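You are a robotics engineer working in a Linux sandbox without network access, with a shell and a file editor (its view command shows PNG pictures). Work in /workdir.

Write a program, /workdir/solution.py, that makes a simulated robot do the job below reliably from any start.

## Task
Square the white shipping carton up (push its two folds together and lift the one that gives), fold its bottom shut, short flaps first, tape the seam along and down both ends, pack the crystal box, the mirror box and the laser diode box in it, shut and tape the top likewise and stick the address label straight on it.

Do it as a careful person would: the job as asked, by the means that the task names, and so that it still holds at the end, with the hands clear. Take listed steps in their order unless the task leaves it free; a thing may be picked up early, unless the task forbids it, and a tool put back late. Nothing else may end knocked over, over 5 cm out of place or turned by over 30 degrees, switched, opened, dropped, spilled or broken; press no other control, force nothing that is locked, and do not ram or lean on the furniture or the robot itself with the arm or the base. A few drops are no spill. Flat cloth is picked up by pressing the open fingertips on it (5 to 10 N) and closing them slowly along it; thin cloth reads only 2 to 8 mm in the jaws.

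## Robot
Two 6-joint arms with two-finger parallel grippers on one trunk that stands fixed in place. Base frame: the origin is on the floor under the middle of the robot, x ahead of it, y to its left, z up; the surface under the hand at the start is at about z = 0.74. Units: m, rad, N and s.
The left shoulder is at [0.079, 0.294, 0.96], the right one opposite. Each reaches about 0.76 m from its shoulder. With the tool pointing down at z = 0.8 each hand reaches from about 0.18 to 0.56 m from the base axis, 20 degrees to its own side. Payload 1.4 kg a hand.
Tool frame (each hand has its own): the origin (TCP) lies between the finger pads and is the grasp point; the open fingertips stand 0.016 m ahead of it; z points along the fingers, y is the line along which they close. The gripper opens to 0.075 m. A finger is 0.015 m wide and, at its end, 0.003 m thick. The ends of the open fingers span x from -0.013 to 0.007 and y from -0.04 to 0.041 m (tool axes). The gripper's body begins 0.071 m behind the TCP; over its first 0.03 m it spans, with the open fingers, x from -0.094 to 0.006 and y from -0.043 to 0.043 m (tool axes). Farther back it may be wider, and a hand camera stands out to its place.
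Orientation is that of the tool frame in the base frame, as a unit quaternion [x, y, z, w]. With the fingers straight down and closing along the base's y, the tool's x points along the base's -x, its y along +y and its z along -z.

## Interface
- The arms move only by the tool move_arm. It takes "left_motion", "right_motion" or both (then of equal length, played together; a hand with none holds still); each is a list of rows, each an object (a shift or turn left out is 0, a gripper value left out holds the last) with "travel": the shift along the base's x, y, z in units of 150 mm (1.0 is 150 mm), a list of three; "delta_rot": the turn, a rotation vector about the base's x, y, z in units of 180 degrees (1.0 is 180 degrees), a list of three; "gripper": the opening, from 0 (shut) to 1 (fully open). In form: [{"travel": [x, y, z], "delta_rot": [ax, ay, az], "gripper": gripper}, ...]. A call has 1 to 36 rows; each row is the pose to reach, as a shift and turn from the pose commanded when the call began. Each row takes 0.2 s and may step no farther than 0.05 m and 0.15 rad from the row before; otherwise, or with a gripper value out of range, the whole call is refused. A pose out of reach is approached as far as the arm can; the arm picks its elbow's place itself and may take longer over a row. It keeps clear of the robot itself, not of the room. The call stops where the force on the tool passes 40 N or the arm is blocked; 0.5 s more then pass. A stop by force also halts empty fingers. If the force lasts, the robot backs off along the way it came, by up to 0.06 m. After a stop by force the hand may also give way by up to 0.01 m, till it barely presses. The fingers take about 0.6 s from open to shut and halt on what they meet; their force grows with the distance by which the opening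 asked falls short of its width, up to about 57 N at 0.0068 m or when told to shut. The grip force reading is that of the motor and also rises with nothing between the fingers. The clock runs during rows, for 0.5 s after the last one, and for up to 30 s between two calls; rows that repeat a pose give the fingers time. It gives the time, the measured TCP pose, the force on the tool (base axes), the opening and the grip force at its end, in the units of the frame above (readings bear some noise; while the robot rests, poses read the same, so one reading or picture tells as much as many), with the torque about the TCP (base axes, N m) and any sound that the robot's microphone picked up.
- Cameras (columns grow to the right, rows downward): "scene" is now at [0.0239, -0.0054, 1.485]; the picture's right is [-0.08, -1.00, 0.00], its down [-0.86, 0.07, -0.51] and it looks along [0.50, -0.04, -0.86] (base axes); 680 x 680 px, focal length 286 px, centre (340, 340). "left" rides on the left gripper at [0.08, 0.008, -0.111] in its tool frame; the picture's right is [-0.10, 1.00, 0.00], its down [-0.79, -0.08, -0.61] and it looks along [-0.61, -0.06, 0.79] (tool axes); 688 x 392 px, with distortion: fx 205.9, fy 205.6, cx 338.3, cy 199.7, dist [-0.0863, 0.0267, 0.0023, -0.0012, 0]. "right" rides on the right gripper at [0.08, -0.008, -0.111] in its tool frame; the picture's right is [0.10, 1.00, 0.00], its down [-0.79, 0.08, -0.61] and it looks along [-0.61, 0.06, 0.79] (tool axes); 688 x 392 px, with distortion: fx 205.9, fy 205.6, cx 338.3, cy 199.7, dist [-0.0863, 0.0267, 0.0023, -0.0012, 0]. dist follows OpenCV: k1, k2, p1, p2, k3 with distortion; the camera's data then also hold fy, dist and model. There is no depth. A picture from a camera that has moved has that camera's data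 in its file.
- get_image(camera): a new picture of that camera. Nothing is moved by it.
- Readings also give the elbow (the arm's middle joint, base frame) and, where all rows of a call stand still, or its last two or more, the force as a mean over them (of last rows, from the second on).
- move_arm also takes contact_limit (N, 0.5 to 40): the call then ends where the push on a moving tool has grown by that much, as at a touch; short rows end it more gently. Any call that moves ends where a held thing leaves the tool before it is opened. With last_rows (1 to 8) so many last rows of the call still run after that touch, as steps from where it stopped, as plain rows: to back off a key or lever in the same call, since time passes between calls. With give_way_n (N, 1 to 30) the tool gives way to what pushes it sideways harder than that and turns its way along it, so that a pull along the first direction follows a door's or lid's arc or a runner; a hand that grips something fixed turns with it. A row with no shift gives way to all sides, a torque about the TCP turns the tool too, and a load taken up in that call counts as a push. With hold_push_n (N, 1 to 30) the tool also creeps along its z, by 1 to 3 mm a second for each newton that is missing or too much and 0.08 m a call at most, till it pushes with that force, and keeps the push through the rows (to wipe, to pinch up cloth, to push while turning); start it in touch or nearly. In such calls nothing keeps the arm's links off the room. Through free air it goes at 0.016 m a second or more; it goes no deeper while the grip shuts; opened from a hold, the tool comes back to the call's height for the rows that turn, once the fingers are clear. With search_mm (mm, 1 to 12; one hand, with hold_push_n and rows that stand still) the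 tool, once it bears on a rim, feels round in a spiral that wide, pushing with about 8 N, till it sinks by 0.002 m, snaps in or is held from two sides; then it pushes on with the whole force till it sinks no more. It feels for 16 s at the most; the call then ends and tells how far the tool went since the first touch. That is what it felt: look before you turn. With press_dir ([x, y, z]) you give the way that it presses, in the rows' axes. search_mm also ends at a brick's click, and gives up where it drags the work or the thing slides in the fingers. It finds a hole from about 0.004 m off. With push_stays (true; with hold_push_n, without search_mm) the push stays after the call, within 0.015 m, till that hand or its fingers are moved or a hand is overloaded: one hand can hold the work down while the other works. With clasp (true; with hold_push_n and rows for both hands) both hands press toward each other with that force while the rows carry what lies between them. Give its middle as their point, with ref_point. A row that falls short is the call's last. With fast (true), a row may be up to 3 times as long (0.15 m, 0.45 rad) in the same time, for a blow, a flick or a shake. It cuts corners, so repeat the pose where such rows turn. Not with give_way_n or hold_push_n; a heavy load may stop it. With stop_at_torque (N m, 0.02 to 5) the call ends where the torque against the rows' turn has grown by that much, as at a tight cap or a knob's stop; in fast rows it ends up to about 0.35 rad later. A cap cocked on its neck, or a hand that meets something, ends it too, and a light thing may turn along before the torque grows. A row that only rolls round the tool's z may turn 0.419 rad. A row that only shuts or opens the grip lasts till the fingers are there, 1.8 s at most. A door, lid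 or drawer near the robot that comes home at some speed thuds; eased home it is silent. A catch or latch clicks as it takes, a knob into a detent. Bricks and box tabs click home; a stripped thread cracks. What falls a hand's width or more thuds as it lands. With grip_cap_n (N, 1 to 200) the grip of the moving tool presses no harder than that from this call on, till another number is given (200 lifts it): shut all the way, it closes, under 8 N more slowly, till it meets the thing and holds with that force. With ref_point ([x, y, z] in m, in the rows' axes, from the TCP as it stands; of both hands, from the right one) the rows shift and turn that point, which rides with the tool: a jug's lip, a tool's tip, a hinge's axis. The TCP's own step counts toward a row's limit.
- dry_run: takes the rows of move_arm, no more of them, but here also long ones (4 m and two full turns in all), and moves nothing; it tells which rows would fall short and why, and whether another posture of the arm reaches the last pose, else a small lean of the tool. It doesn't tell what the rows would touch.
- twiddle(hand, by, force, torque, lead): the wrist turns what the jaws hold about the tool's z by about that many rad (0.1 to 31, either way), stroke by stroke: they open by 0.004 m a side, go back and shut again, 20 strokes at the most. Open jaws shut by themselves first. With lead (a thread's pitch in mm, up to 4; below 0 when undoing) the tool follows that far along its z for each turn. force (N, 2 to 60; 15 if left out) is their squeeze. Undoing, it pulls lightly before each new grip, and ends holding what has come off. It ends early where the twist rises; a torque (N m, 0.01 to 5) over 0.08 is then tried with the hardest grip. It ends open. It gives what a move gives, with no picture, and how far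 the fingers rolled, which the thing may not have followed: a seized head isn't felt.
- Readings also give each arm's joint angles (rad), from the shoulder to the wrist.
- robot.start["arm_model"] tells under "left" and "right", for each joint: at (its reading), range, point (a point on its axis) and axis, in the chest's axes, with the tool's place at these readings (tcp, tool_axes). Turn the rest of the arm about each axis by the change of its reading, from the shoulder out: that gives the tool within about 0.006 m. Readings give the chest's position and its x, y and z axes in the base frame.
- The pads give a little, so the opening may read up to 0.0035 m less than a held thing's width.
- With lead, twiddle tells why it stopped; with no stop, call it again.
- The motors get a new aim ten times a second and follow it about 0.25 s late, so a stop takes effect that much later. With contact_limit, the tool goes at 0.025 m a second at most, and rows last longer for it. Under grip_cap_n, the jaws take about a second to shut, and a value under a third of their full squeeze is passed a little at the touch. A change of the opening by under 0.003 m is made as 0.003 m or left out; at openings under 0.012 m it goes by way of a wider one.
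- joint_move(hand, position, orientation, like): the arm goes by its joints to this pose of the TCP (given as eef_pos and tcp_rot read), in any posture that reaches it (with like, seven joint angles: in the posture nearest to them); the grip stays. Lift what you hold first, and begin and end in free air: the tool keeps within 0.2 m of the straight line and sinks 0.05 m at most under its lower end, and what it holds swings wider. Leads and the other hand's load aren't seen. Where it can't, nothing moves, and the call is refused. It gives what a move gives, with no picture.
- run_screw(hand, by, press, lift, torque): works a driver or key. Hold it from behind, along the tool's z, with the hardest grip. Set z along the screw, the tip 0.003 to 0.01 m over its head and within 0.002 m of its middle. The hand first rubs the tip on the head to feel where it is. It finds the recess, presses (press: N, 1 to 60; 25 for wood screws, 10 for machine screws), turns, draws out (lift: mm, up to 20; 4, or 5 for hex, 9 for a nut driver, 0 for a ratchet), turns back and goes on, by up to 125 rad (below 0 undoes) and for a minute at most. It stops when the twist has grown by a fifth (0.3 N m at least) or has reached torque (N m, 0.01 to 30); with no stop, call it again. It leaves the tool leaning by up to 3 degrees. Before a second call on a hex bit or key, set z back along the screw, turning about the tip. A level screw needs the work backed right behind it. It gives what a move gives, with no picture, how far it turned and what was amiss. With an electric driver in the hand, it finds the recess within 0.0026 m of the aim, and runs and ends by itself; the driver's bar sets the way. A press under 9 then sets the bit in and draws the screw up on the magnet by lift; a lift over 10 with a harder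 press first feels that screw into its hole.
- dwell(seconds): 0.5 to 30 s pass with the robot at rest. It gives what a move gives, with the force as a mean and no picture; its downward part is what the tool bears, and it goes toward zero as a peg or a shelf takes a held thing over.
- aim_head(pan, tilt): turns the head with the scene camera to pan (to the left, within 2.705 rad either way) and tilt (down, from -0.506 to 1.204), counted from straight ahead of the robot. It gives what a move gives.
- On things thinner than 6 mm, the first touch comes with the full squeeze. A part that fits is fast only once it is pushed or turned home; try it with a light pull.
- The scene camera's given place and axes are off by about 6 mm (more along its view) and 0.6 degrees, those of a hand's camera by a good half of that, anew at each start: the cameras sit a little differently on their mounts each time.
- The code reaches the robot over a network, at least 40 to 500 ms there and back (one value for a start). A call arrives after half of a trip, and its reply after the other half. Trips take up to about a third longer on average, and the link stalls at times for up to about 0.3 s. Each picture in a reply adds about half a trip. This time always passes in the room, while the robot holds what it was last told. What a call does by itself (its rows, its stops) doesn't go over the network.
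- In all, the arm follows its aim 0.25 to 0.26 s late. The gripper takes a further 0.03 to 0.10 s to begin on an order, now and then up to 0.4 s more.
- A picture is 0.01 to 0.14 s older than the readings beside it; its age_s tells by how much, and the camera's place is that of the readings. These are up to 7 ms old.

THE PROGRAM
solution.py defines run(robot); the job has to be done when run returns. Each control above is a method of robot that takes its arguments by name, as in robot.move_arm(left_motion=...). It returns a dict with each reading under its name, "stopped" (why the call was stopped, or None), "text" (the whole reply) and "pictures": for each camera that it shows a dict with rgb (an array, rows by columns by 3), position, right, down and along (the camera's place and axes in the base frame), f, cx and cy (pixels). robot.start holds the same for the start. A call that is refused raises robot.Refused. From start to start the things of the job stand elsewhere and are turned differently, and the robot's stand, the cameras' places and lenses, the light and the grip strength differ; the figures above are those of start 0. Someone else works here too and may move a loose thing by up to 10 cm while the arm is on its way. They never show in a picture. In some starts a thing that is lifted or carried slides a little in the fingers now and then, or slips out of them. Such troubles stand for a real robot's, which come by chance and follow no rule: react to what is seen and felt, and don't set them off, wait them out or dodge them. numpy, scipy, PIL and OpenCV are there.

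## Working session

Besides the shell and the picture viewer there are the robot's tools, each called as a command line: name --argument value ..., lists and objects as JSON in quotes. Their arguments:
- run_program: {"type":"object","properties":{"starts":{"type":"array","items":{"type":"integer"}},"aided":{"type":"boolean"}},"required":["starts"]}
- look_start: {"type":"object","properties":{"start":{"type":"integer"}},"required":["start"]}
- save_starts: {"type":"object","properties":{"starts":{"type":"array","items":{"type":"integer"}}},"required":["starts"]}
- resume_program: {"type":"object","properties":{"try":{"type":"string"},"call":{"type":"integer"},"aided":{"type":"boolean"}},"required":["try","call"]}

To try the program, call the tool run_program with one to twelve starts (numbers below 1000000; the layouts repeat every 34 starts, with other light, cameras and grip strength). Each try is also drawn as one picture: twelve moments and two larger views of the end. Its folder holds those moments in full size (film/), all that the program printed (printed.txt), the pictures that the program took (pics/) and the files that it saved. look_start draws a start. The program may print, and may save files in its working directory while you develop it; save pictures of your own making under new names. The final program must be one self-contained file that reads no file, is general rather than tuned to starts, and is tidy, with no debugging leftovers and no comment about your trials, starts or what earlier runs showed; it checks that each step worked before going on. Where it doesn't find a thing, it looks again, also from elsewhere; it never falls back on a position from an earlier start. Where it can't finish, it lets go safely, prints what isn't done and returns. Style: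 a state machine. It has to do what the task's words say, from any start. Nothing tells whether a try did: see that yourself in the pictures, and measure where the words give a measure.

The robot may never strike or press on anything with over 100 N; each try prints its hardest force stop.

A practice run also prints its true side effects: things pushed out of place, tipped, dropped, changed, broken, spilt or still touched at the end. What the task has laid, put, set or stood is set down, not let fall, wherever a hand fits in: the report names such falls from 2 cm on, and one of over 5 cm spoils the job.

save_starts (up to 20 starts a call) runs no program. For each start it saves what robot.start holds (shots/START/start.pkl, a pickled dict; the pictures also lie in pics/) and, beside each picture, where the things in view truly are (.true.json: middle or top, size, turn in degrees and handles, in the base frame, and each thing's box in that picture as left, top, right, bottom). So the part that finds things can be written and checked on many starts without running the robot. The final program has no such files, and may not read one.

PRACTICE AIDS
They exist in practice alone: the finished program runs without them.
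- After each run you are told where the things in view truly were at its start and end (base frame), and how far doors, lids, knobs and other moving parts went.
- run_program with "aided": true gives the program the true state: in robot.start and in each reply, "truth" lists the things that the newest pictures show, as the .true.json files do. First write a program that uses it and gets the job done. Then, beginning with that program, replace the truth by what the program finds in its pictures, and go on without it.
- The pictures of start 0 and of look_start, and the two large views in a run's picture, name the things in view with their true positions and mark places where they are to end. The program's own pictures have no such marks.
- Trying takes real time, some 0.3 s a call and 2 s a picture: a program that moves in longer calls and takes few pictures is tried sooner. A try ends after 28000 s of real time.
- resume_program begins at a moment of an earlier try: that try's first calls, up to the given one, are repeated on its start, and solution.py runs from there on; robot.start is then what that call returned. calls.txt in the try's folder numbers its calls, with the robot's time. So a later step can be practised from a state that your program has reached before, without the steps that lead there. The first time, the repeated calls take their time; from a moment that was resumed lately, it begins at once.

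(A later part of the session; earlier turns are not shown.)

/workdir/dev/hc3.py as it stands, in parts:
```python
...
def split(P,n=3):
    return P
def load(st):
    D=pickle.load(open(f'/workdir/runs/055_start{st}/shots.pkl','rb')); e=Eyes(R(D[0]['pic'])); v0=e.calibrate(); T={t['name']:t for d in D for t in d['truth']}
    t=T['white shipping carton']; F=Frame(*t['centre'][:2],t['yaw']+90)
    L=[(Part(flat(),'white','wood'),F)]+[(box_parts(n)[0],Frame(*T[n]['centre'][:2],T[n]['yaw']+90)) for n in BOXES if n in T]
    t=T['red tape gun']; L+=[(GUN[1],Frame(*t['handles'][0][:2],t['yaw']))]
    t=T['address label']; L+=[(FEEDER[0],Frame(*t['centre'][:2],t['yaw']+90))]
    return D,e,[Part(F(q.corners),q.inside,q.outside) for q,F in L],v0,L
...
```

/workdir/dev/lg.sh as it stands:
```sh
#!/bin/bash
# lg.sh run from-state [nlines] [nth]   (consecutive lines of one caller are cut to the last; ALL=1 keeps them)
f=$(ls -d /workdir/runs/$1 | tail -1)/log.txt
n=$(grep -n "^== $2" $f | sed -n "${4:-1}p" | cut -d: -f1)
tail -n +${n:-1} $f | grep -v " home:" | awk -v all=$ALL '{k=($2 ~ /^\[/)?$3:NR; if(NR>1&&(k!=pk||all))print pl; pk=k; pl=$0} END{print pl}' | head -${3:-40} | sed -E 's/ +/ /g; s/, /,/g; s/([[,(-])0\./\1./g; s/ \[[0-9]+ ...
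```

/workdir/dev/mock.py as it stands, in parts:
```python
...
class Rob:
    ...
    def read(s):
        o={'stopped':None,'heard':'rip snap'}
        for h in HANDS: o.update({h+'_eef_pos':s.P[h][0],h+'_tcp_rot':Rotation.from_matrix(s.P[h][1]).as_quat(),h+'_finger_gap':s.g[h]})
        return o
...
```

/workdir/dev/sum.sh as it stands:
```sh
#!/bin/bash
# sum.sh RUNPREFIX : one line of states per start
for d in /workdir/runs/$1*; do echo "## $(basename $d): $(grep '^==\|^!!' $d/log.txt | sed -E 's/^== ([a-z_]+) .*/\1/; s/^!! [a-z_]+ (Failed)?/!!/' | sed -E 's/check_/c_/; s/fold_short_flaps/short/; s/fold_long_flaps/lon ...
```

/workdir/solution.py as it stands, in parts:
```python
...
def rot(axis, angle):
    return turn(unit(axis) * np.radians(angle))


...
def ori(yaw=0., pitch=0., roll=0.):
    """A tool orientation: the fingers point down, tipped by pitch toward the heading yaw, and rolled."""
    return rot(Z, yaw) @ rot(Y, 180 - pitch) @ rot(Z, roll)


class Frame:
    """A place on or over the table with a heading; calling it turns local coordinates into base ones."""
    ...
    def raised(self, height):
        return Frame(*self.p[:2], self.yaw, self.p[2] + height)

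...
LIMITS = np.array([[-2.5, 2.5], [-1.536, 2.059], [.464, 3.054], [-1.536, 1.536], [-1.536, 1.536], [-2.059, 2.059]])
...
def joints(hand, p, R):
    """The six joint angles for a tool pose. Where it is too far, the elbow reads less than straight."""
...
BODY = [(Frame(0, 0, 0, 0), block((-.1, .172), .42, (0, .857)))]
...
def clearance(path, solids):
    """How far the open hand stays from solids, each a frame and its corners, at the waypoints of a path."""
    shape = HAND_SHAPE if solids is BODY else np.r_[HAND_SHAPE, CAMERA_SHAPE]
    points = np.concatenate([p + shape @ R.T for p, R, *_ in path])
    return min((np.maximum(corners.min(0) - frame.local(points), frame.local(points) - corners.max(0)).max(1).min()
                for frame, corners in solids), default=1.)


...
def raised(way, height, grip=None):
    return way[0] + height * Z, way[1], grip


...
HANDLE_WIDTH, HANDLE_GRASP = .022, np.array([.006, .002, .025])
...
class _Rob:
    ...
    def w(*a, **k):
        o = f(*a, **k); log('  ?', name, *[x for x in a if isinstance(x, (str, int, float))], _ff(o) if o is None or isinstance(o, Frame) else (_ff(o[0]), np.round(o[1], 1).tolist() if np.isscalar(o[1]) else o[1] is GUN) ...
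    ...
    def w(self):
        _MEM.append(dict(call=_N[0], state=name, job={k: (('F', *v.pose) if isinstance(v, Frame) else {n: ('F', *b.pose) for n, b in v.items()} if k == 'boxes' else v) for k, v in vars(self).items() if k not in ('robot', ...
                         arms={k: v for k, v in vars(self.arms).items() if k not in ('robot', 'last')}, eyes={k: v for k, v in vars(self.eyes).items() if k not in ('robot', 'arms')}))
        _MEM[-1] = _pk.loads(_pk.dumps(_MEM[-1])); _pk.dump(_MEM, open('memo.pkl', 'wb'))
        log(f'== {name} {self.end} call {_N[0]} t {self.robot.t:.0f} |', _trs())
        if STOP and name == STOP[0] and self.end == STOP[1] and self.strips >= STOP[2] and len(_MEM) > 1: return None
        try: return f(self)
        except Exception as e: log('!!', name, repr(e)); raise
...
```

```bash
cd /workdir; grep -n "def find_gun" -A95 src/62_setup.py | cut -c1-200; ALL=1 dev/lg.sh '136_start67' 'tape' 30 1 | grep -v ODD | cut -c1-180 | head -30;  grep -n BODY src/*.py | cut -c1-220
```

```text
116:    def find_gun(self):
117-        """Finds the tape gun, and lays it on its plate if it has fallen otherwise."""
118-        for _ in range(4):
119-            self.gun, parts = self.search('tape gun', find_gun, 'right')
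120-            if parts is GUN:
121-                return self.gun
122-            if parts is OVERTURNED_GUN:
123-                self.turn_gun_over()
124-            else:
125-                self.topple_gun(parts)
126-        raise Failed('the tape gun stays on its wrong side')
127-
128-    def drag_gun(self, parts):
129-        """Presses the fingertips on the gun's head and draws that to the gun's place."""
130-        head = np.append(parts[1].corners[:, :2].mean(0), parts[1].corners[:, 2].max())
131-        arms, points = self.arms, np.linspace(self.gun(head), self.gun_place(head * Z), 5)
132-        path = arms.easiest('right', [[raised(at(points[0], R), .07, 0.)] + [at(point, R) for point in points] for R in (
133-            ori(heading(points[0] - shoulder('right')) + yaw, pitch) for pitch in (15, 25, 35, 42, 55) for yaw in (0, 45, 90))], self.solids())
134-        arms.move(by_joints=True, right=path[:1])
135-        arms.move(.015, right=[raised(path[1], .01), pushing('right', path[1], -5 * Z)])
136-        arms.move(.012, hold=1, right=[pushing('right', way, 2.5 * unit(points[-1] - points[0]) - 5 * Z) for way in path[2:]])
137-        arms.shift(.02, right=[.02 * Z, .08 * Z])
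138-
139-    def solids(self, flaps=.05):
140-        return [(self.carton, block(WIDE, LONG, (0, RIM[self.end] + flaps)))] if self.carton else []
141-
142-    def gun_places(self, angles, *movable):
143-        """Places for the gun beside the carton, each with how well its roll, its handle and its nose are on bare table."""
144-        free = free_table(self.eyes.look(), [self.gun(GUN_SHAPE), self.gun(GUN_SHAPE * [1, -1, 1]), *movable])
145-        places = [Frame(*self.spot(x, y)[:2], self.spot.yaw + angle) for angle in angles
146-                  for y in (-.36, -.35, -.37, -.34, -.33, -.32) for x in (-.01, .01, -.03, .03, .05, -.05)]
147-        return [(f, np.minimum(free(f([[.13, .029, 0], [0, 0, 0], [.25, 0, 0]])) / [.065, .03, .04], 1.)) for f in places]
148-
149-    def gun_path(self, parts, paths):
150-        """The easiest of these paths with the gun, each from a grasp upward and on. Where there is none, the gun is dragged nearer."""
151-        if self.gun_place and not any(self.arms.margin('right', path) > -.02 and clearance(path[:2], self.solids()) > 0 for path in paths):
152-            self.drag_gun(parts)
153-            raise Failed('the tape gun had to be dragged within reach')
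154-        return self.arms.easiest('right', paths, self.solids())
155-
156-    def topple_gun(self, parts):
157-        """Grips the handle of the gun that stands on its roll and twists it past its balance, toward its plate if the arm can."""
158-        arms, gun, handle = self.arms, self.gun, parts[0].corners.mean(0) + .004 * Z
159-
160-        def tipped(side, angle, R):
161-            pivot, twist = gun(0, side * .029), rot(gun.R[:, 0], -side * angle)
162-            return pivot + twist @ (gun(handle) - pivot), twist @ R
163-
164-        holds = [(side, ori(gun.yaw + angle, pitch)) for side in (-1, 1) for pitch in (0, 15, -15, 30, -30) for angle in (0, 180)]
165-        path = self.gun_path(parts, [[tipped(side, 0, R), raised(tipped(side, 0, R), .08), tipped(side, 25, R), tipped(side, 50, R)] for side, R in holds])
166-        seen, _ = self.take('right', 'tape gun', parts, gun, path[0], .034, 20)
167-        self.way_back['right'], arms.carrying = None, False
168-        arms.move(.01, .07, right=[moved(way, gun, seen) for way in path[2:]])
169-        arms.fingers('right', .06, 200)
170-        self.ease_off('right')
171-        self.home('right')
172-
173-    def turn_gun_over(self):
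174-        """Lifts the fallen gun's handle in a light grip till the gun hangs from it, and lays it down on its other side."""
175-        arms, gun = self.arms, self.gun
176-        places = sorted(self.gun_places((-110, -130, -90, -150, -70, -170)), key=lambda place: -place[1].min())
177-        grasps = [(gun(-.02, 0, .027), ori(gun.yaw + angle, pitch)) for pitch in (0, 15, -15, 28, -28) for angle in (0, 180)]
178-        grasp = self.gun_path(OVERTURNED_GUN, [[g, raised(g, .08)] for g in grasps])[0]
179-        facing = -np.sign(grasp[1][:, 1] @ gun.R[:, 1])
180-        path = arms.easiest('right', [[(f(.25 - .27 * sin(a), 0, z + .27 * cos(a)), ori(f.yaw + 90 * (1 - facing), facing * pitch))
181-                                       for a, z, pitch in ((35, .1, 20), (20, .06, 35), (20, .022, 35), (40, .022, 30), (60, .025, 25), (75, .027, 20), (90, .028, 15))]
182-                                      for f, room in places if room.min() > .9 * places[0][1].min()])
183-        _, grasp = self.take('right', 'tape gun', OVERTURNED_GUN, gun, grasp, HANDLE_WIDTH, 7)
184-        arms.move(.015, right=[raised(grasp, .08)])
185-        arms.move(.015, .08, by_joints=True, hold=2, right=path[:1])
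186-        self.way_back['right'] = path[3:]
187-        arms.move(.012, .06, hold=1, right=path[1:])
188-        self.let_go('right', HANDLE_WIDTH)
189-        self.home('right')
190-
191-    def gun_way(self, target):
192-        """The places over which the gun gets to a target. To or from the robot's side it is turned back there, where its nose has room."""
193-        far = (self.gun.p[0] < BESIDE) != (target.p[0] < BESIDE)
194-        return [Frame(0, -.54, end.yaw) for end in (self.gun, target) if far] + [target]
195-
196-    def take_gun(self, target, backward=False):
197-        """Grips the gun's handle, to lay it at the target later, with the hand camera toward its tail or, for taping, its head."""
198-        gun = self.find_gun()
199-        holds = [(0, 180, -20)] if backward else product((0, 8, -8), (0, 180), (15, 8, 0, -8, 24, -14))
200-        grasps = [(gun(HANDLE_GRASP), gun.R @ rot(X, tilt) @ ori(angle, pitch)) for tilt, angle, pitch in holds]
201-        grasp = self.gun_path(GUN, [[g, raised(g, .08)] + [moved(g, gun, f) for f in self.gun_way(target)] for g in grasps])[0]
202-        self.gun, grasp = self.take('right', 'tape gun', GUN, gun, grasp, HANDLE_WIDTH, 200)
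203-        R = grasp[1].T @ self.gun.R
204-        self.held = -R @ HANDLE_GRASP, R
205-        return grasp
206-
207-    def lay_gun(self, target):
208-        """Carries the gun to another place on the table."""
209-        arms, grasp = self.arms, self.take_gun(target)
210-        arms.move(.015, right=[self.bearing_gun(raised(grasp, .045))])
211-        for place in self.gun_way(target):
== tape bottom call 275 t 488 | C[.335,-.057,.866] y-96 t90 w90 bab=51 leb=87 rib=87 frb=39
 ? find_gun None T(.411,-.065,-6.0)
 278 :857 r e[-1,0,2] F[0,0,-1] g0 m10 | C[.335,-.057,.866] y-96 t90 w90 bab=51 leb=87 rib=87 frb=39
 ? find_gun None T(.411,-.065,-6.0)
 ? find_gun None T(.411,-.065,-6.0)
 282 :857 r e[0,2,2] F[0,0,-2] g0 m10 | C[.335,-.057,.866] y-96 t90 w90 bab=51 leb=87 rib=87 frb=39
 ? find_gun None T(.411,-.065,-6.0)
 ? find_gun ('(.082,-.475,344.3)',True) T(.411,-.065,-6.0)
 ? find_gun None T(.411,-.065,-6.0)
 287 :857 r e[-3,2,1] F[0,0,0] g0 m10 | C[.335,-.057,.866] y-96 t90 w90 bab=51 leb=87 rib=87 frb=39
 ? find_gun None T(.411,-.065,-6.0)
 ? find_gun None T(.411,-.065,-6.0)
 291 :857 r e[-1,1,2] F[0,0,-1] g0 m10 | C[.335,-.057,.866] y-96 t90 w90 bab=51 leb=87 rib=87 frb=39
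 ? find_gun None T(.411,-.065,-6.0)
 ? find_gun ('(.082,-.475,344.3)',True) T(.411,-.065,-6.0)
 dry []
 296 :1127 r e[-1,-2,2] F[0,0,-1] g0 | C[.335,-.057,.866] y-96 t90 w90 bab=51 leb=87 rib=87 frb=39
 297 :1128 r e[-3,4,5] F[1,-1,-12] g0 m12 | C[.335,-.057,.866] y-96 t90 w90 bab=51 leb=87 rib=87 frb=39
 298 :1129 r e[15,6,-6] F[0,0,-1] g0 | C[.335,-.057,.866] y-96 t90 w90 bab=51 leb=87 rib=87 frb=39
 299 :1130 r e[-3,0,-2] F[0,0,1] g0 | C[.335,-.057,.866] y-96 t90 w90 bab=51 leb=87 rib=87 frb=39
!! tape Failed('the tape gun had to be dragged within reach')
 300 :897 r e[-2,1,0] F[0,0,0] g0 | C[.335,-.057,.866] y-96 t90 w90 bab=51 leb=87 rib=87 frb=39
 301 :900 r e[-2,1,0] F[0,0,0] g12 | C[.335,-.057,.866] y-96 t90 w90 bab=51 leb=87 rib=87 frb=39
 302 :902 r e[-1,-2,-1] F[0,0,0] g12 m18 | C[.335,-.057,.866] y-96 t90 w90 bab=51 leb=87 rib=87 frb=39
 304 :897 l e[-2,1,-1] F[0,0,1] g0 m10 | C[.335,-.057,.866] y-96 t90 w90 bab=51 leb=87 rib=87 frb=39
 305 :900 l e[-3,2,-1] F[0,0,1] g12 m10 | C[.335,-.057,.866] y-96 t90 w90 bab=51 leb=87 rib=87 frb=39
 306 :902 l e[-8,2,-5] a19 F[0,0,0] g12 m-15 | C[.335,-.057,.866] y-96 t90 w90 bab=51 leb=87 rib=87 frb=39
== check_tape bottom call 307 t 540 | C[.335,-.057,.866] y-96 t90 w90 bab=51 leb=87 rib=87 frb=39
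 ? find_carton 0.175 loose False ('(.411,-.064,-6.4)',90.0) T(.411,-.065,-6.0)
 310 :1590 r e[2,0,2] F[0,0,-1] g75 | C[.335,-.057,.866] y-96 t90 w90 bab=51 leb=87 rib=87 frb=39
src/20_arms.py:53:        return min((q - LIMITS[:, 0]).min(), (LIMITS[:, 1] - q).min(), 10 * clearance(path, BODY))
src/20_arms.py:64:        close = [way[0] for way in path if clearance([way], BODY) < .04]
src/40_things.py:5:BODY = [(Frame(0, 0, 0, 0), block((-.1, .172), .42, (0, .857)))]
src/40_things.py:248:    shape = HAND_SHAPE if solids is BODY else np.r_[HAND_SHAPE, CAMERA_SHAPE]
```

```bash
cd /workdir; sed -n 207,262p src/62_setup.py | cut -c1-200; dev/sum.sh 136 2>&1 | cut -c1-200 | head -60; sed -n 240,256p src/40_things.py
```

```text
    def lay_gun(self, target):
        """Carries the gun to another place on the table."""
        arms, grasp = self.arms, self.take_gun(target)
        arms.move(.015, right=[self.bearing_gun(raised(grasp, .045))])
        for place in self.gun_way(target):
            down = moved(grasp, self.gun, place)
            arms.move(.02, .09, by_joints=True, right=[self.bearing_gun(raised(down, .045))])
            self.check_hold('right', 'tape gun', HANDLE_WIDTH)
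            self.way_back['right'] = [raised(down, .045), down]
        arms.move(.008, hold=1, right=[down])
        self.let_go('right', HANDLE_WIDTH)
        self.home('right')

    def park_gun(self):
        for _ in range(3):
            if stands_at(self.find_gun(), self.gun_place, .04):
                return
            self.lay_gun(self.gun_place)
        raise Failed('the tape gun does not lie where it was put')

    def clear_gun(self):
        """Picks a place clear of the carton, where the hand can take the gun the way it is held for taping, and lays the gun there.

        A gun that lies back beside the robot is in nobody's way, and is only brought forward once it is needed.
        """
        if self.find_gun().p[0] < BESIDE:
            self.gun_place = Frame(.275, -.465, -130)
        else:
            places = self.gun_places((-110, -120, -100, -130), self.search('flat carton', find_flat, 'right')(FLAT[0].corners))
            self.gun_place = max(places, key=lambda place: place[1][:2].min())[0]
            self.park_gun()
        return self.slide_flat

    def slide_flat(self):
        """Slides the flat carton under two fingertips to the spot, square to it."""
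        arms, flat = self.arms, self.search('flat carton', find_flat, 'right')
        target = Frame(*self.spot(.005, .008 - FLAT_SHIFT)[:2], self.spot.yaw)
        angle = wrap(target.yaw - flat.yaw)
        if flat.off(target) < .013 and abs(angle) < 4.5:
            return self.square_up
        target = self.short_of_feeder(target, FLAT_HALF + .008, -angle)
        angle = 0 if abs(angle) > 35 and flat.off(target) > .04 else np.clip(angle, -55, 55)

        def strokes(hand, angle, bias):
            s, across = SIDE[hand], rot(Z, self.spot.yaw + bias - angle / 2) @ Y
            across *= min(.15, (FLAT_HALF / (abs(across @ flat.R)[:2] + 1e-6)).min() - .025)
            tips = [flat.p + t * (target.p - flat.p) + rot(Z, t * angle) @ across * s + (.009 - .003 * s) * Z for t in np.linspace(0, 1, 6)]
            return [[raised(at(tips[0], R), .08, 0.)] + [at(tip, R) for tip in tips]
                    for R in (ori(-yaw * s, pitch) for yaw in (35, 55, 75, 90) for pitch in (10, 17, 25, 35, 45))]

        plan = max(((share * angle, bias) for share in (1, .6) for bias in (22, 10, 0, -10)),
                   key=lambda plan: min(.02, *(max(arms.margin(h, path) for path in strokes(h, *plan)) for h in HANDS)))
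        paths = {h: arms.easiest(h, strokes(h, *plan)) for h in HANDS}
        arms.move(by_joints=True, **{h: path[:1] for h, path in paths.items()})
        arms.move(.025, **{h: [raised(path[1], .015)] for h, path in paths.items()})
        arms.move(.008, **{h: [pushing(h, path[1], -4 * Z)] for h, path in paths.items()})
## 136_start36:  survey make_roomx4 clear_gun slide_flatx5 square_up c_square stand_up c_standing short long tape !!('the arm was stopped (stopped in row 24 (right hand): the held thin c_tape tape c_t
taped 0.00 0.00; taped 1.00 1.00; taped 0.17 0.00; taped 1.00 1.00; taped 1.00 1.00; taped 1.00 1.00; 
## 136_start67:  survey make_roomx3 clear_gun slide_flatx7 square_up c_square stand_up c_standing short long tape !!('the tape gun had to be dragged within reach') c_tape tape !!('the tape gun had to 
taped 0.00 0.00; taped 0.00 0.00; taped 1.00 1.00; taped 1.00 1.00; taped 1.00 1.00; taped 1.00 1.00; 
        cv2.polylines(cv2.fillConvexPoly(bare, hull, 1), [hull], True, 1, 18)
    bare = cv2.morphologyEx(bare, cv2.MORPH_CLOSE, np.ones((5, 5))) & table
    distance = .005 * cv2.distanceTransform(bare[pixels[..., 1], pixels[..., 0]], cv2.DIST_L2, 5)
    return lambda points: sample(distance, ((np.reshape(points, (-1, 3)) - grid[0, 0]) / .005)[:, 1::-1])


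def clearance(path, solids):
    """How far the open hand stays from solids, each a frame and its corners, at the waypoints of a path."""
    shape = HAND_SHAPE if solids is BODY else np.r_[HAND_SHAPE, CAMERA_SHAPE]
    points = np.concatenate([p + shape @ R.T for p, R, *_ in path])
    return min((np.maximum(corners.min(0) - frame.local(points), frame.local(points) - corners.max(0)).max(1).min()
                for frame, corners in solids), default=1.)
```

```bash
cd /workdir; grep -n "^ *\(29[3-9]\|30[0-2]\) " runs/137_start67/calls.txt | cut -c1-260; ls runs/137_start67/ runs/137_start67/pics | head -40; grep -n "297 \|300 " runs/137_start67/log.txt | cut -c1-300; sed -n 1,60p dev/harness.py | cut -c1-260
```

```text
293:293 513.3 s move_arm
294:294 513.5 s dry_run
295:295 515.5 s move_arm
296:296 516.7 s move_arm
297:297 517.6 s move_arm
298:298 517.9 s get_image
299:299 519.0 s move_arm
300:300 521.2 s move_arm
301:301 522.5 s move_arm
302:302 523.9 s move_arm
runs/137_start67/:
calls.txt
film
film.png
log.txt
memo.pkl
pics
printed.txt
solution.py

runs/137_start67/pics:
319_scene.json
319_scene.png
321_scene.json
321_scene.png
322_right.json
322_right.png
325_scene.json
325_scene.png
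326_right.json
326_right.png
328_scene.json
328_scene.png
330_scene.json
330_scene.png
331_right.json
331_right.png
334_scene.json
334_scene.png
335_right.json
335_right.png
341_right.json
341_right.png
352_scene.json
352_scene.png
353_scene.json
353_scene.png
355_right.json
355_right.png
357_scene.json
24:  297 [518] take:868<take_gun:1196 r e[0,-1,15] a0 F[-5,1,-13] g75 m6   | C[0.335, -0.057, 0.866] y-96 t90 w90 bab=51 leb=87 rib=87 frb=39
27:  300 [521] take:873<take_gun:1196 r e[0,-3,25] a1 F[-8,3,-24] g52 m0   | C[0.335, -0.057, 0.866] y-96 t90 w90 bab=51 leb=87 rib=87 frb=39


# ======== development harness (not in the final program)
import pickle as _pk, base64 as _b64, traceback as _tb, sys as _sys
_LOG = open('log.txt', 'w'); _MEM = []; _T = {}; _J = [None]; _N = [0]
def log(*a): print(*a, file=_LOG, flush=True)
def _trs():
    T = {k.replace('white shipping ', ''): v for k, v in _T.items()}; o = ''
    if 'carton' in T: t = T['carton']; o += f"C{t['centre']} y{t['yaw']:.0f} t{t['tilt']}"
    A = {k.split()[1][:2] + k.split()[2][0]: t['now'] for k, t in T.items() if 'now' in t}
    if 'carton right wall' in T and 'carton' in T and abs(T['carton right wall']['centre'][2] - t['centre'][2]) > .001: o += f" rz{T['carton right wall']['centre'][2]}"
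    if 'baw' in A: o += f" w{180 - A['baw']:.0f}"
    if 'address label' in T and 'label' in _who(): t = T['address label']; return f"L{t['centre']} y{t['yaw']} t{t.get('tilt')} " + o[:22]
    for k in sorted(A, key=lambda k: k[::-1]):
        if k[2] != 'w' and abs(A[k]) > 2.5 and not (_J[0].end == 'top' and k[2] == 'b' and abs(A[k] - 90) < 2): o += f' {k}={A[k]:.0f}'
    return o
def _trc():
    t = _T.get('white shipping carton')
    if not t: return ''
    c = np.array(t['centre']); yaw = t['yaw'] + 90
    if t['tilt'] > 45: c = c + rot(Z, yaw) @ [.0765, 0, 0]
    return f"T({c[0]:.3f},{c[1]:.3f},{yaw:.1f})"
def _ff(f): return 'None' if f is None else f'({f.p[0]:.3f},{f.p[1]:.3f},{f.yaw:.1f})'
_USUAL = {'stopped', 'text', 'heard', 'truth', 'pictures'}
class _Rob:
    def __init__(s, r): s.r = r; s.start = r.start; s.Refused = r.Refused; s.t = r.start['time_s']
    def __getattr__(s, k):
        f = getattr(s.r, k)
        def g(**kw):
            o = f(**kw); _N[0] += 1; s.t = o.get('time_s', s.t)
            if k == 'dry_run': log('   dry', [str(v)[:90] for kk, v in o.items() if 'short' in kk])
            if k == 'move_arm':
                _odd = {kk: str(v)[:200] for kk, v in o.items() if kk not in _USUAL and kk not in s.start and v and 'allow a turn' not in kk and 'mean force' not in kk}
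                if _odd and not o['stopped']: log('   ODD', _odd)
                _w = [round(float(np.linalg.norm(o[h + '_wrist_force']))) for h in HANDS]
                if max(_w) > 26: log('   W', _w, [np.round(o[h + '_wrist_force']).astype(int).tolist() for h in HANDS])
            for t in o.get('truth') or ():
                if t['name'] in ('leaflet', 'label feeder') and t['name'] in _T and (np.linalg.norm(np.subtract(t['centre'], _T[t['name']]['centre'])) > .0015 or abs(t['yaw'] - _T[t['name']]['yaw']) > 1): log('   MOVED', t['name'], t['centre'], t['yaw'], _who(
            if o.get('truth'): _T.update({t['name']: t for t in o['truth']})
            if k == 'move_arm' and MOST_ROWS < 36 and 'red tape gun' in _T:
                p, R = np.array(o['right_eef_pos']), Rotation.from_quat(o['right_tcp_rot']).as_matrix(); t = _T['red tape gun']
                log('     H', round(s.t, 1), np.round(p, 3), np.round(R.T @ (np.array(t['centre']) - p) * 1e3), t['centre'], t.get('tilt'), o['right_finger_gap'], o['right_grip_force'], o.get('heard', ''))
            if k == 'get_image' and KEEP: _PICS.append(dict(t=s.t, cam=kw['camera'], pic=o['pictures'][kw['camera']], truth=dict(_T), who=_who(), read={k: v for k, v in _J[0].arms.last.items() if k.startswith(('left_', 'right_'))}))
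            return o
        return g
_PICS = []
def _who():
    f = _sys._getframe(2); L = []
    while f:
        if isinstance(f.f_locals.get('self'), Handling) and f.f_code.co_name not in ('run', 'w'): L.append(f'{f.f_code.co_name}:{f.f_lineno}')
        f = f.f_back
    return '<'.join(L[:2])
_mv = Arms.move
def _move(s, *a, **k):
    try: _mv(s, *a, **k)
    finally:
        o = f'  {_N[0]} [{s.robot.t:.0f}] {_who()}'
        for h in HANDS:
            if h in k:
                p, R = s.pose(h); g = s.goal[h]
```

```bash
cd /workdir; python3 - <<'E'
import json,glob,re
for n in range(34):
    fs=glob.glob(f'shots/{n}/pics/*.true.json')
    T={}
    for f in fs:
        d=json.load(open(f)); d=d if isinstance(d,list) else d.get('things',d)
        for t in d: T[t['name']]=t
    g=T.get('red tape gun'); l=T.get('leaflet'); f=T.get('label feeder')
    print(n, g and (g['centre'][:2], g['yaw']), l and (l['centre'][:2], l['yaw']), f and (f['centre'][:2]))
E
grep -n "def stands_at" -A4 src/*.py; grep -n "return_gun" runs/136_start67/log.txt | tail -22 | cut -c1-130; grep -n "take_gun\|lay_gun" runs/136_start36/log.txt | tail -12 | cut -c1-130
```

```text
0 None None [0.611, 0.142]
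1 ([0.472, -0.453], 19.0) None [0.61, 0.102]
2 None ([0.446, -0.637], -136.0) [0.587, -0.12]
3 None None None
4 None None [0.548, 0.131]
5 None None [0.531, 0.17]
6 None None [0.605, 0.157]
7 ([0.485, -0.469], 33.0) None [0.632, 0.108]
8 None None [0.578, 0.123]
9 None ([0.702, -0.011], -98.0) [0.474, 0.225]
10 None None [0.61, 0.181]
11 ([0.496, -0.46], 24.0) None [0.675, 0.134]
12 ([0.472, -0.485], 24.0) None [0.605, 0.148]
13 None None [0.617, 0.123]
14 ([0.418, -0.451], 5.0) None [0.561, 0.152]
15 ([0.342, -0.363], -10.0) None [0.437, 0.318]
16 None None [0.616, 0.167]
17 None None [0.654, 0.209]
18 None None [0.525, 0.163]
19 ([0.539, -0.453], 17.0) None [0.648, 0.098]
20 None None [0.604, 0.119]
21 None ([0.676, -0.007], -92.0) [0.467, 0.208]
22 None None [0.57, 0.238]
23 None ([0.676, -0.064], -87.0) [0.556, 0.256]
24 None None [0.516, 0.167]
25 None None [0.712, 0.102]
26 ([0.505, -0.505], -13.0) None [0.606, 0.081]
27 None None [0.614, 0.115]
28 None None [0.704, 0.117]
29 ([0.455, -0.405], -9.0) None [0.628, 0.082]
30 ([0.45, -0.479], 4.0) None [0.627, 0.094]
31 ([0.389, -0.364], 5.0) None [0.453, 0.207]
32 None None [0.59, 0.126]
33 ([0.175, -0.482], -16.0) ([0.54, -0.514], -135.0) None
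src/62_setup.py:8:def stands_at(thing, place, within):
src/62_setup.py-9-    return thing.off(place) < within and abs(wrap(thing.yaw - place.yaw)) < within * 300
src/62_setup.py-10-
src/62_setup.py-11-
src/62_setup.py-12-def in_carton(carton, x, y, z, pitch, slant):
886:== return_gun top call 768 t 1479 | C[0.509, -0.148, 0.792] y-96 t90 w90 bat=90 let=90 rit=90 frt=90
898:  780 [1492] lay_gun:1204<return_gun:1694 r e[-10,0,-2] a3 F[0,0,5] g22 m19 H[84,-16,21] gf53   | C[0.509, -0.148, 0.792] y-96
899:  782 [1506] lay_gun:1205<return_gun:1694 r e[0,0,0] a0 F[0,0,0] g24 m15 H[93,-31,11] gf53  stopped in row 27 (right hand): th
900:!! return_gun Failed('the arm was stopped (stopped in row 27 (right hand): the arm was blocked; the commanded pose is now the 
916:== return_gun top call 790 t 1521 | C[0.509, -0.148, 0.792] y-96 t90 w90 bat=90 let=90 rit=90 frt=90
925:!! return_gun Failed('the tape gun is no longer where it was')
949:== return_gun top call 808 t 1552 | C[0.509, -0.148, 0.792] y-96 t90 w90 bat=90 let=90 rit=90 frt=90
961:!! return_gun Failed('the arm was stopped (stopped in row 11 (right hand): the arm was blocked (forearm on something outside);
975:== return_gun top call 823 t 1578 | C[0.509, -0.148, 0.792] y-96 t90 w90 bat=90 let=90 rit=90 frt=90
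1035:  860 [1636] lay_gun:1204<return_gun:1694 r e[-6,4,-4] a2 F[-1,1,4] g22 m35 H[81,17,-13] gf53   | C[0.509, -0.148, 0.792] y-9
1037:  862 [1646] lay_gun:1205<return_gun:1694 r e[0,0,0] a0 F[0,0,0] g26 m37 H[77,2,11] gf53  stopped in row 6 (right hand): the 
1038:!! return_gun Failed('the arm was stopped (stopped in row 6 (right hand): the arm was blocked; the commanded pose is now the 
1062:== return_gun top call 874 t 1669 | C[0.509, -0.148, 0.792] y-96 t90 w90 bat=90 let=90 rit=90 frt=90
1070:!! return_gun Failed('the right hand cannot reach there')
1087:== return_gun top call 888 t 1689 | C[0.509, -0.148, 0.792] y-96 t90 w90 bat=90 let=90 rit=90 frt=90
1095:!! return_gun Failed('the right hand cannot reach there')
1112:== return_gun top call 902 t 1709 | C[0.509, -0.148, 0.792] y-96 t90 w90 bat=90 let=90 rit=90 frt=90
1120:!! return_gun Failed('the right hand cannot reach there')
813:  723 [1355] take:873<take_gun:1195 r e[2,-1,2] a0 F[0,-1,-1] g52 m48   | C[0.467, -0.145, 0.792] y-94 t90 w90 bat=90 let=90 r
814:  724 [1356] take:876<take_gun:1195 r e[0,-1,1] a0 F[0,0,-1] g22 m48   | C[0.467, -0.145, 0.792] y-94 t90 w90 bat=90 let=90 ri
883:  769 [1434] take:867<take_gun:1195 r e[1,-1,3] a1 F[0,0,-2] g75 m29   | C[0.468, -0.141, 0.792] y-94 t90 w90 bat=90 let=90 ri
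884:  770 [1435] take:868<take_gun:1195 r e[1,-2,2] a1 F[0,1,-2] g75 m37   | C[0.468, -0.141, 0.792] y-94 t90 w90 bat=90 let=90 ri
886:  772 [1437] take:873<take_gun:1195 r e[2,-3,3] a1 F[1,1,-3] g52 m36   | C[0.468, -0.141, 0.792] y-94 t90 w90 bat=90 let=90 ri
887:  773 [1439] take:876<take_gun:1195 r e[0,-1,2] a0 F[0,0,-2] g22 m36   | C[0.468, -0.141, 0.792] y-94 t90 w90 bat=90 let=90 ri
888:  774 [1440] lay_gun:1204<return_gun:1694 r e[-4,-1,-3] a1 F[-1,-2,5] g22 m36 H[-87,18,-2] gf52   | C[0.468, -0.141, 0.792] y-
889:  776 [1450] lay_gun:1205<return_gun:1694 r e[4,-2,-2] a1 F[2,-1,5] g22 m8 H[-86,13,10] gf52   | C[0.468, -0.141, 0.792] y-94 
890:  777 [1452] lay_gun:1207<return_gun:1694 r e[1,-10,5] a2 F[-2,1,-7] g22 m8 H[-88,13,3] gf53   | C[0.468, -0.141, 0.792] y-94 
891:  778 [1454] let_go:888<lay_gun:1208 r e[1,-3,2] a1 F[-1,0,-2] g44 m8   | C[0.468, -0.141, 0.792] y-94 t90 w90 bat=90 let=90 r
892:  779 [1455] let_go:889<lay_gun:1208 r e[1,0,-3] a1 F[0,0,2] g44 m17   | C[0.468, -0.141, 0.792] y-94 t90 w90 bat=90 let=90 ri
893:  780 [1458] home:849<lay_gun:1209 r e[-2,-1,-3] a0 F[0,0,2] g44 m11   | C[0.468, -0.141, 0.792] y-94 t90 w90 bat=90 let=90 ri
```

```bash
cd /workdir; grep -n "find_gun" runs/136_start36/log.txt | head -3 | cut -c1-130; grep -n "gun_home" src/*.py | cut -c1-200; sed -n 1,115p src/62_setup.py | cut -c1-190
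```

```text
4:  ? find_gun ('(-0.075,-0.492,329.6)', True) 
66:  ? find_gun ('(-0.075,-0.492,329.6)', True) T(0.448,-0.299,-42.0)
247:  ? find_gun ('(-0.075,-0.492,329.6)', True) T(0.366,-0.072,-2.0)
src/62_setup.py:23:        self.carton = self.gun = self.gun_home = self.gun_place = self.held = self.label = None
src/62_setup.py:33:        self.gun_home = self.find_gun()
src/64_tape.py:206:        if stands_at(self.find_gun(), self.gun_home, .022):
src/64_tape.py:208:        self.lay_gun(self.gun_home)
def clasp(middle, hand, roll, off, force):
    """The pads' ends on an end wall, steep enough to grip, as the carton is rolled about its middle."""
    R, s, (slant, spin, corner) = middle.R @ rot(Y, roll), SIDE[hand], {'left': (50, 0, -.008), 'right': (67, 180, .007)}[hand]
    way = at(middle.p + R @ [-.04, s * (LONG + off), .004], R @ rot(Y, -slant) @ ori(-90 * s, 72, spin), .05, [corner, 0, .016])
    return pushing(hand, way, -s * force * R[:, 1])


def stands_at(thing, place, within):
    return thing.off(place) < within and abs(wrap(thing.yaw - place.yaw)) < within * 300


def in_carton(carton, x, y, z, pitch, slant):
    """The left fingertips in the open carton, with the hand lengthwise in it."""
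    return at(carton(x, y, z), carton.R @ rot(Y, -slant) @ ori(-90, pitch))


class Job(Handling):
    """The states of the job. Each looks, acts, checks its work and names the state that comes next."""

    def __init__(self, robot):
        super().__init__(robot)
        self.spot = Frame(.41, -.105, 0)
        self.carton = self.gun = self.gun_home = self.gun_place = self.held = self.label = None
        self.boxes, self.end, self.strips, self.opening = {}, 'bottom', 0, 90.

    # ------------------------------------------------------------ getting ready

    def survey(self):
        self.robot.aim_head(pan=-.2, tilt=1.1)
        self.home()
        self.eyes.true_scene()
        flat = self.search('flat carton', find_flat, 'right')
        self.gun_home = self.find_gun()
        self.label = self.search('address label', find_label, 'left')
        self.boxes = {name: self.find_box(name) for name in BOXES}
        things = [(FLAT[0], flat), (GUN[1], self.gun), (FEEDER[0], self.label)]
        things += [(box_parts(name)[0], box) for name, box in self.boxes.items()]
        for hand in HANDS:
            self.eyes.true_hand(hand, LOOKOUTS[hand], [Part(f(part.corners), part.inside, part.outside) for part, f in things])
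            self.home(hand)
        if self.search('flat carton', find_flat, 'right').off(flat) > .004:
            raise Failed('the carton was moved while the hands were trued on it')
        self.spot = self.short_of_feeder(self.spot, (FLAT_HALF[0] + .012, .06))
        return self.make_room

    def find_box(self, name):
        return self.search(name, lambda view: find_box(view, name, self.gun), 'left')

    def box_grasp(self, name, pitch, alongs, solids=()):
        """A grasp across a box's width, at one of these distances behind its middle, with the left hand tipped along it by about pitch.

        Gives the grasp and how far it keeps the hand from the things around.
        """
        length, width, height = BOXES[name][1]
        box = self.boxes[name] = self.find_box(name)
        ways = [(box.R @ rot(Z, angle), along, *lean) for lean in sorted(np.ndindex(5, 5), key=lambda k: np.hypot(k[0] - 2, 1.5 * (k[1] - 2)))
                for along in alongs for angle in range(0, 360, 90 if length == width else 180)]
        grasps = [at(box(0, 0, height - BOX_DEPTH) - along * R[:, 0], R @ rot(X, 7 * (side - 2)) @ ori(0, pitch + 9 * (ahead - 2)))
                  for R, along, side, ahead in ways]
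        solids = [*solids, (self.label, FEEDER_SHAPE)] + [(f, box_parts(n)[0].corners) for n, f in self.boxes.items() if n != name]
        path = self.arms.easiest('left', [[g, raised(g, .06)] for g in grasps], solids)
        return path[0], clearance(path, solids)

    def take_box(self, name, grasp):
        return self.take('left', name, box_parts(name), self.boxes[name], grasp, BOXES[name][1][1], BOX_SQUEEZE)

    def in_the_way(self, points):
        """Which of the points lie where the carton or the left hand will be."""
        x, y, _ = self.spot.local(points).T
        return y < np.select([x < .02, x < .15], [.225, .172], .1)

    def short_of_feeder(self, frame, half, sweep=0.):
        """The frame, drawn toward the robot till a rectangle of these half sizes clears a feeder behind it, also while it turns by sweep."""
        feeder = np.concatenate([self.label(np.linspace(part.corners, part.corners[:, None], 12).reshape(-1, 3)) for part in FEEDER])
        for back in np.arange(0, .1, .002):
            places = [Frame(frame.p[0] - back, frame.p[1], frame.yaw + angle, frame.p[2]) for angle in np.linspace(0, sweep, 19)]
            if not any((abs(place.local(feeder)[:, :2]) < half).all(1).any() for place in places):
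                return places[0]
        return frame

    def make_room(self):
        """Sets aside, one by one, the boxes that stand where the carton will be worked on."""
        name = next((n for n, box in self.boxes.items() if self.in_the_way(box(box_parts(n)[0].corners)).any()), None)
        if name is None:
            return self.clear_gun
        self.set_aside(name)
        return self.make_room

    def set_aside(self, name, solids=()):
        """Moves a box to a free place within easy reach."""
        (length, width, _), corners = BOXES[name][1], box_parts(name)[0].corners
        grasp, _ = self.box_grasp(name, 8, (0, length / 2 - .015, .015 - length / 2), solids)
        box = self.boxes[name]
        free, askew = free_table(self.eyes.look(), [box(corners)]), box.yaw - heading(grasp[1][:, 1]) + 90
        outline = np.r_[corners, box.local(grasp[0] + np.outer([-1, 1], grasp[1][:, 1]) * (width / 2 + .012))]

        def worth(place):
            room, stretch = free(place(outline)).min(), abs(np.linalg.norm((place.p - shoulder('left'))[:2]) - .33)
            return room > .008, min(room, .04) - .05 * stretch - max(stretch - .1, 0) / 2

        points = self.spot(np.array([[x, y, 0] for x in np.arange(-.17, .26, .01) for y in np.arange(.13, .52, .01)]))
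        places = [Frame(*p[:2], askew + heading(p - shoulder('left')) + angle) for p in points[free(points) > .03] for angle in (0, -25, 25)]
        target = max((f for f in places if not self.in_the_way(f(corners) - [.008, .008, 0]).any()), key=worth, default=None)
        if target is None or not worth(target)[0]:
            raise Failed(f'there is no free place for the {name}')
        box, grasp = self.take_box(name, grasp)
        down, lift = moved(grasp, box, target), .055 if clearance(
            [(box.p + t * (target.p - box.p) + .07 * Z, grasp[1]) for t in np.linspace(0, 1, 6)], [(self.label, FEEDER_SHAPE)]) > .03 else .095
        self.arms.move(.025, left=[raised(grasp, lift)])
        self.arms.move(.025, by_joints=True, left=[raised(down, lift)])
        self.arms.move(.012, hold=1, left=[raised(down, -.002)])
        self.let_go('left', width)
        self.home('left')
        self.boxes[name] = self.find_box(name)
```

```bash
cd /workdir; grep -n "find_gun (\|MOVED\|^!!\|^== " runs/136_start67/log.txt | sed -n 22,62p | cut -c1-110; python3 - <<'E'
exec(open('solution.py').read().split('# ======== development')[0])
g=Frame(.082,-.474,344.4)
for tilt,angle,pitch in product((0,8,-8),(0,180),(15,8,0,-8,24,-14)):
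    R=g.R@rot(X,tilt)@ori(angle,pitch); w=(g(HANDLE_GRASP),R)
    o=[]
    for h in (0,.085):
        q=joints('right',w[0]+h*Z,R); o.append((np.round(np.degrees(q)).astype(int).tolist(), round(np.degrees(min((q-LIMITS[:,0]).min(),(LIMITS[:,1]-q).min()))), round(clearance([raised(w,h)],BODY),3)))
    if o[0][1]>-3: print(tilt,angle,pitch,o)
E
```

```text
287:  ? find_gun ('(0.082,-0.475,344.3)', True) T(0.411,-0.065,-6.0)
296:  ? find_gun ('(0.082,-0.475,344.3)', True) T(0.411,-0.065,-6.0)
303:!! tape Failed('the tape gun had to be dragged within reach')
312:== check_tape bottom call 307 t 540 | C[0.335, -0.057, 0.866] y-96 t90 w90 bab=51 leb=87 rib=87 frb=39
317:== tape bottom call 312 t 549 | C[0.335, -0.057, 0.866] y-96 t90 w90 bab=51 leb=87 rib=87 frb=39
318:  ? find_gun ('(0.226,-0.394,321.7)', True) T(0.411,-0.065,-6.0)
319:  ? find_gun ('(0.226,-0.394,321.7)', True) T(0.411,-0.065,-6.0)
324:!! tape Failed('the tape gun had to be dragged within reach')
333:== check_tape bottom call 326 t 574 | C[0.335, -0.057, 0.866] y-96 t90 w90 bab=51 leb=87 rib=87 frb=39
338:== tape bottom call 331 t 583 | C[0.335, -0.057, 0.866] y-96 t90 w90 bab=51 leb=87 rib=87 frb=39
339:  ? find_gun ('(0.325,-0.337,298.6)', True) T(0.411,-0.065,-6.0)
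340:  ? find_gun ('(0.325,-0.337,298.6)', True) T(0.411,-0.065,-6.0)
352:  ? find_gun ('(0.455,-0.417,209.9)', True) T(0.411,-0.065,-6.0)
361:  ? find_gun ('(0.455,-0.417,209.9)', True) T(0.410,-0.065,-7.0)
429:== check_tape bottom call 398 t 718 | C[0.335, -0.055, 0.866] y-97 t90 w90 bab=90 leb=90 rib=90 frb=90
434:== turn_carton bottom call 403 t 727 | C[0.335, -0.055, 0.866] y-97 t90 w90 bab=90 leb=90 rib=90 frb=90
441:== turn_carton bottom call 409 t 747 | C[0.427, -0.164, 0.866] y17 t90 w90 bab=90 leb=90 rib=90 frb=90
448:== turn_carton bottom call 415 t 764 | C[0.49, -0.095, 0.866] y88 t90 w90 bab=90 leb=90 rib=90 frb=90
450:== tape bottom call 416 t 764 | C[0.49, -0.095, 0.866] y88 t90 w90 bab=90 leb=90 rib=90 frb=90
451:  ? find_gun ('(0.450,-0.422,210.1)', True) T(0.414,-0.092,178.0)
455:  ? find_gun ('(0.450,-0.422,210.1)', True) T(0.414,-0.093,178.0)
520:== check_tape bottom call 462 t 847 | C[0.49, -0.091, 0.866] y88 t90 w90 bab=90 leb=90 rib=90 frb=90
525:== tip_over bottom call 467 t 857 | C[0.49, -0.091, 0.866] y88 t90 w90 bab=90 leb=90 rib=90 frb=90
535:== check_tipped bottom call 476 t 883 | C[0.404, -0.078, 0.742] y89 t0 rz0.819 w90 bab=90 leb=90 rib=90 fr
537:== stand_up top call 477 t 883 | C[0.404, -0.078, 0.742] y89 t0 rz0.819 w90
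549:== check_standing top call 488 t 911 | C[0.301, -0.072, 0.792] y90 t90 w90
551:== pack top call 489 t 911 | C[0.301, -0.072, 0.792] y90 t90 w90
579:== check_packing top call 515 t 967 | C[0.311, -0.07, 0.792] y90 t90 w90
583:== pack top call 520 t 975 | C[0.311, -0.07, 0.792] y90 t90 w90
602:== check_packing top call 537 t 1010 | C[0.311, -0.07, 0.792] y90 t90 w90
606:== pack top call 542 t 1018 | C[0.311, -0.07, 0.792] y90 t90 w90
625:== check_packing top call 559 t 1052 | C[0.311, -0.069, 0.792] y90 t90 w90
629:== fold_short_flaps top call 564 t 1061 | C[0.311, -0.069, 0.792] y90 t90 w90
661:== fold_long_flaps top call 595 t 1127 | C[0.346, -0.137, 0.792] y90 t90 w90 let=46 rit=48
712:== tape top call 645 t 1228 | C[0.348, -0.133, 0.792] y89 t90 w90 bat=50 let=87 rit=87 frt=40
713:  ? find_gun ('(0.455,-0.419,210.2)', True) T(0.272,-0.132,179.0)
722:  ? find_gun ('(0.455,-0.419,210.1)', True) T(0.272,-0.132,179.0)
790:== check_tape top call 699 t 1336 | C[0.348, -0.13, 0.792] y88 t90 w90 bat=90 let=90 rit=90 frt=90
795:== turn_carton top call 704 t 1346 | C[0.348, -0.13, 0.792] y88 t90 w90 bat=90 let=90 rit=90 frt=90
802:== turn_carton top call 710 t 1367 | C[0.445, -0.215, 0.792] y-164 t90 w90 bat=90 let=90 rit=90 frt=90
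809:== turn_carton top call 716 t 1384 | C[0.508, -0.15, 0.792] y-96 t90 w90 bat=90 let=90 rit=90 frt=90
0 0 15 [([-81, 3, 159, 12, 14, -65], 16, np.float64(-0.013)), ([-81, -17, 148, 42, 14, -65], 27, np.float64(0.005))]
0 0 8 [([-75, 6, 156, 14, 7, -59], 19, np.float64(-0.012)), ([-75, -13, 146, 43, 7, -59], 29, np.float64(0.006))]
0 0 0 [([-69, 10, 152, 18, 0, -54], 23, np.float64(-0.01)), ([-69, -8, 143, 45, 0, -54], 32, np.float64(0.006))]
0 0 -8 [([-64, 16, 148, 22, -6, -48], 27, np.float64(-0.007)), ([-64, -2, 140, 47, -6, -48], 35, np.float64(0.006))]
0 0 24 [([-89, 1, 161, 10, 23, -72], 14, np.float64(-0.015)), ([-89, -19, 150, 42, 23, -72], 25, np.float64(0.005))]
0 0 -14 [([-61, 20, 144, 26, -10, -45], 31, np.float64(-0.006)), ([-61, 3, 137, 50, -10, -45], 38, np.float64(0.007))]
0 180 15 [([-81, 6, 155, 25, -14, 116], 2, np.float64(-0.006)), ([-81, -12, 145, 54, -14, 116], 2, np.float64(0.007))]
0 180 8 [([-87, 4, 158, 21, -8, 109], 9, np.float64(-0.009)), ([-87, -15, 148, 50, -8, 109], 9, np.float64(0.007))]
0 180 0 [([-95, 3, 160, 16, 0, 101], 15, np.float64(-0.013)), ([-95, -17, 150, 47, 0, 101], 17, np.float64(0.005))]
0 180 -8 [([-103, 6, 161, 13, 8, 93], 14, np.float64(-0.015)), ([-103, -17, 152, 45, 8, 93], 23, np.float64(0.005))]
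0 180 -14 [([-109, 9, 161, 11, 14, 87], 14, np.float64(-0.017)), ([-109, -15, 153, 43, 14, 87], 22, np.float64(0.002))]
8 0 15 [([-84, 9, 151, 21, 17, -67], 24, np.float64(-0.006)), ([-84, -8, 142, 48, 17, -67], 33, np.float64(0.008))]
8 0 8 [([-78, 11, 149, 23, 11, -63], 26, np.float64(-0.004)), ([-78, -6, 140, 49, 11, -63], 35, np.float64(0.009))]
8 0 0 [([-73, 15, 146, 26, 4, -57], 29, np.float64(-0.002)), ([-73, -1, 138, 50, 4, -57], 37, np.float64(0.009))]
8 0 -8 [([-68, 20, 142, 30, -1, -53], 33, np.float64(0.001)), ([-68, 4, 135, 53, -1, -53], 35, np.float64(0.009))]
8 0 24 [([-91, 8, 154, 20, 25, -74], 21, np.float64(-0.008)), ([-91, -10, 144, 47, 25, -74], 31, np.float64(0.007))]
8 0 -14 [([-65, 24, 138, 33, -5, -49], 37, np.float64(0.002)), ([-65, 8, 133, 55, -5, -49], 33, np.float64(0.009))]
8 180 15 [([-84, 12, 148, 33, -11, 112], 6, np.float64(0.005)), ([-84, -5, 140, 58, -11, 112], 6, np.float64(0.008))]
8 180 8 [([-89, 11, 151, 29, -5, 106], 12, np.float64(0.001)), ([-89, -7, 142, 55, -5, 106], 12, np.float64(0.008))]
8 180 0 [([-96, 10, 153, 25, 1, 99], 19, np.float64(-0.003)), ([-96, -8, 144, 52, 1, 99], 19, np.float64(0.008))]
8 180 -8 [([-103, 12, 154, 22, 8, 92], 21, np.float64(-0.007)), ([-103, -8, 146, 50, 8, 92], 26, np.float64(0.006))]
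8 180 24 [([-77, 16, 144, 39, -17, 120], -2, np.float64(0.007)), ([-77, 0, 136, 62, -17, 120], -2, np.float64(0.008))]
8 180 -14 [([-108, 14, 154, 20, 14, 87], 21, np.float64(-0.01)), ([-108, -7, 147, 48, 14, 87], 28, np.float64(0.005))]
-8 0 15 [([-77, -3, 166, 3, 9, -61], 9, np.float64(-0.02)), ([-77, -25, 154, 37, 9, -61], 21, np.float64(0.004))]
-8 0 8 [([-71, 1, 163, 6, 2, -56], 12, np.float64(-0.018)), ([-71, -21, 152, 38, 2, -56], 23, np.float64(0.005))]
-8 0 0 [([-65, 6, 158, 10, -5, -49], 17, np.float64(-0.016)), ([-65, -14, 148, 40, -5, -49], 27, np.float64(0.005))]
-8 0 -8 [([-60, 12, 153, 15, -11, -44], 22, np.float64(-0.014)), ([-60, -7, 145, 42, -11, -44], 30, np.float64(0.005))]
-8 0 24 [([-87, -5, 169, 1, 20, -70], 6, np.float64(-0.021)), ([-87, -29, 156, 37, 20, -70], 19, np.float64(0.002))]
-8 0 -14 [([-57, 18, 149, 19, -15, -40], 26, np.float64(-0.013)), ([-57, -1, 142, 45, -15, -40], 33, np.float64(0.006))]
-8 180 15 [([-77, 1, 161, 18, -17, 120], -2, np.float64(-0.014)), ([-77, -20, 150, 50, -17, 120], -2, np.float64(0.006))]
-8 180 8 [([-84, -2, 165, 13, -10, 112], 6, np.float64(-0.018)), ([-84, -24, 153, 46, -10, 112], 6, np.float64(0.004))]
-8 180 0 [([-93, -3, 168, 7, -2, 102], 7, np.float64(-0.022)), ([-93, -27, 156, 43, -2, 102], 16, np.float64(0.004))]
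-8 180 -8 [([-103, 0, 169, 3, 8, 93], 6, np.float64(-0.023)), ([-103, -26, 158, 40, 8, 93], 17, np.float64(0.001))]
-8 180 -14 [([-109, 4, 169, 0, 14, 86], 6, np.float64(-0.023)), ([-109, -24, 158, 38, 14, 86], 17, np.float64(0.0))]
```

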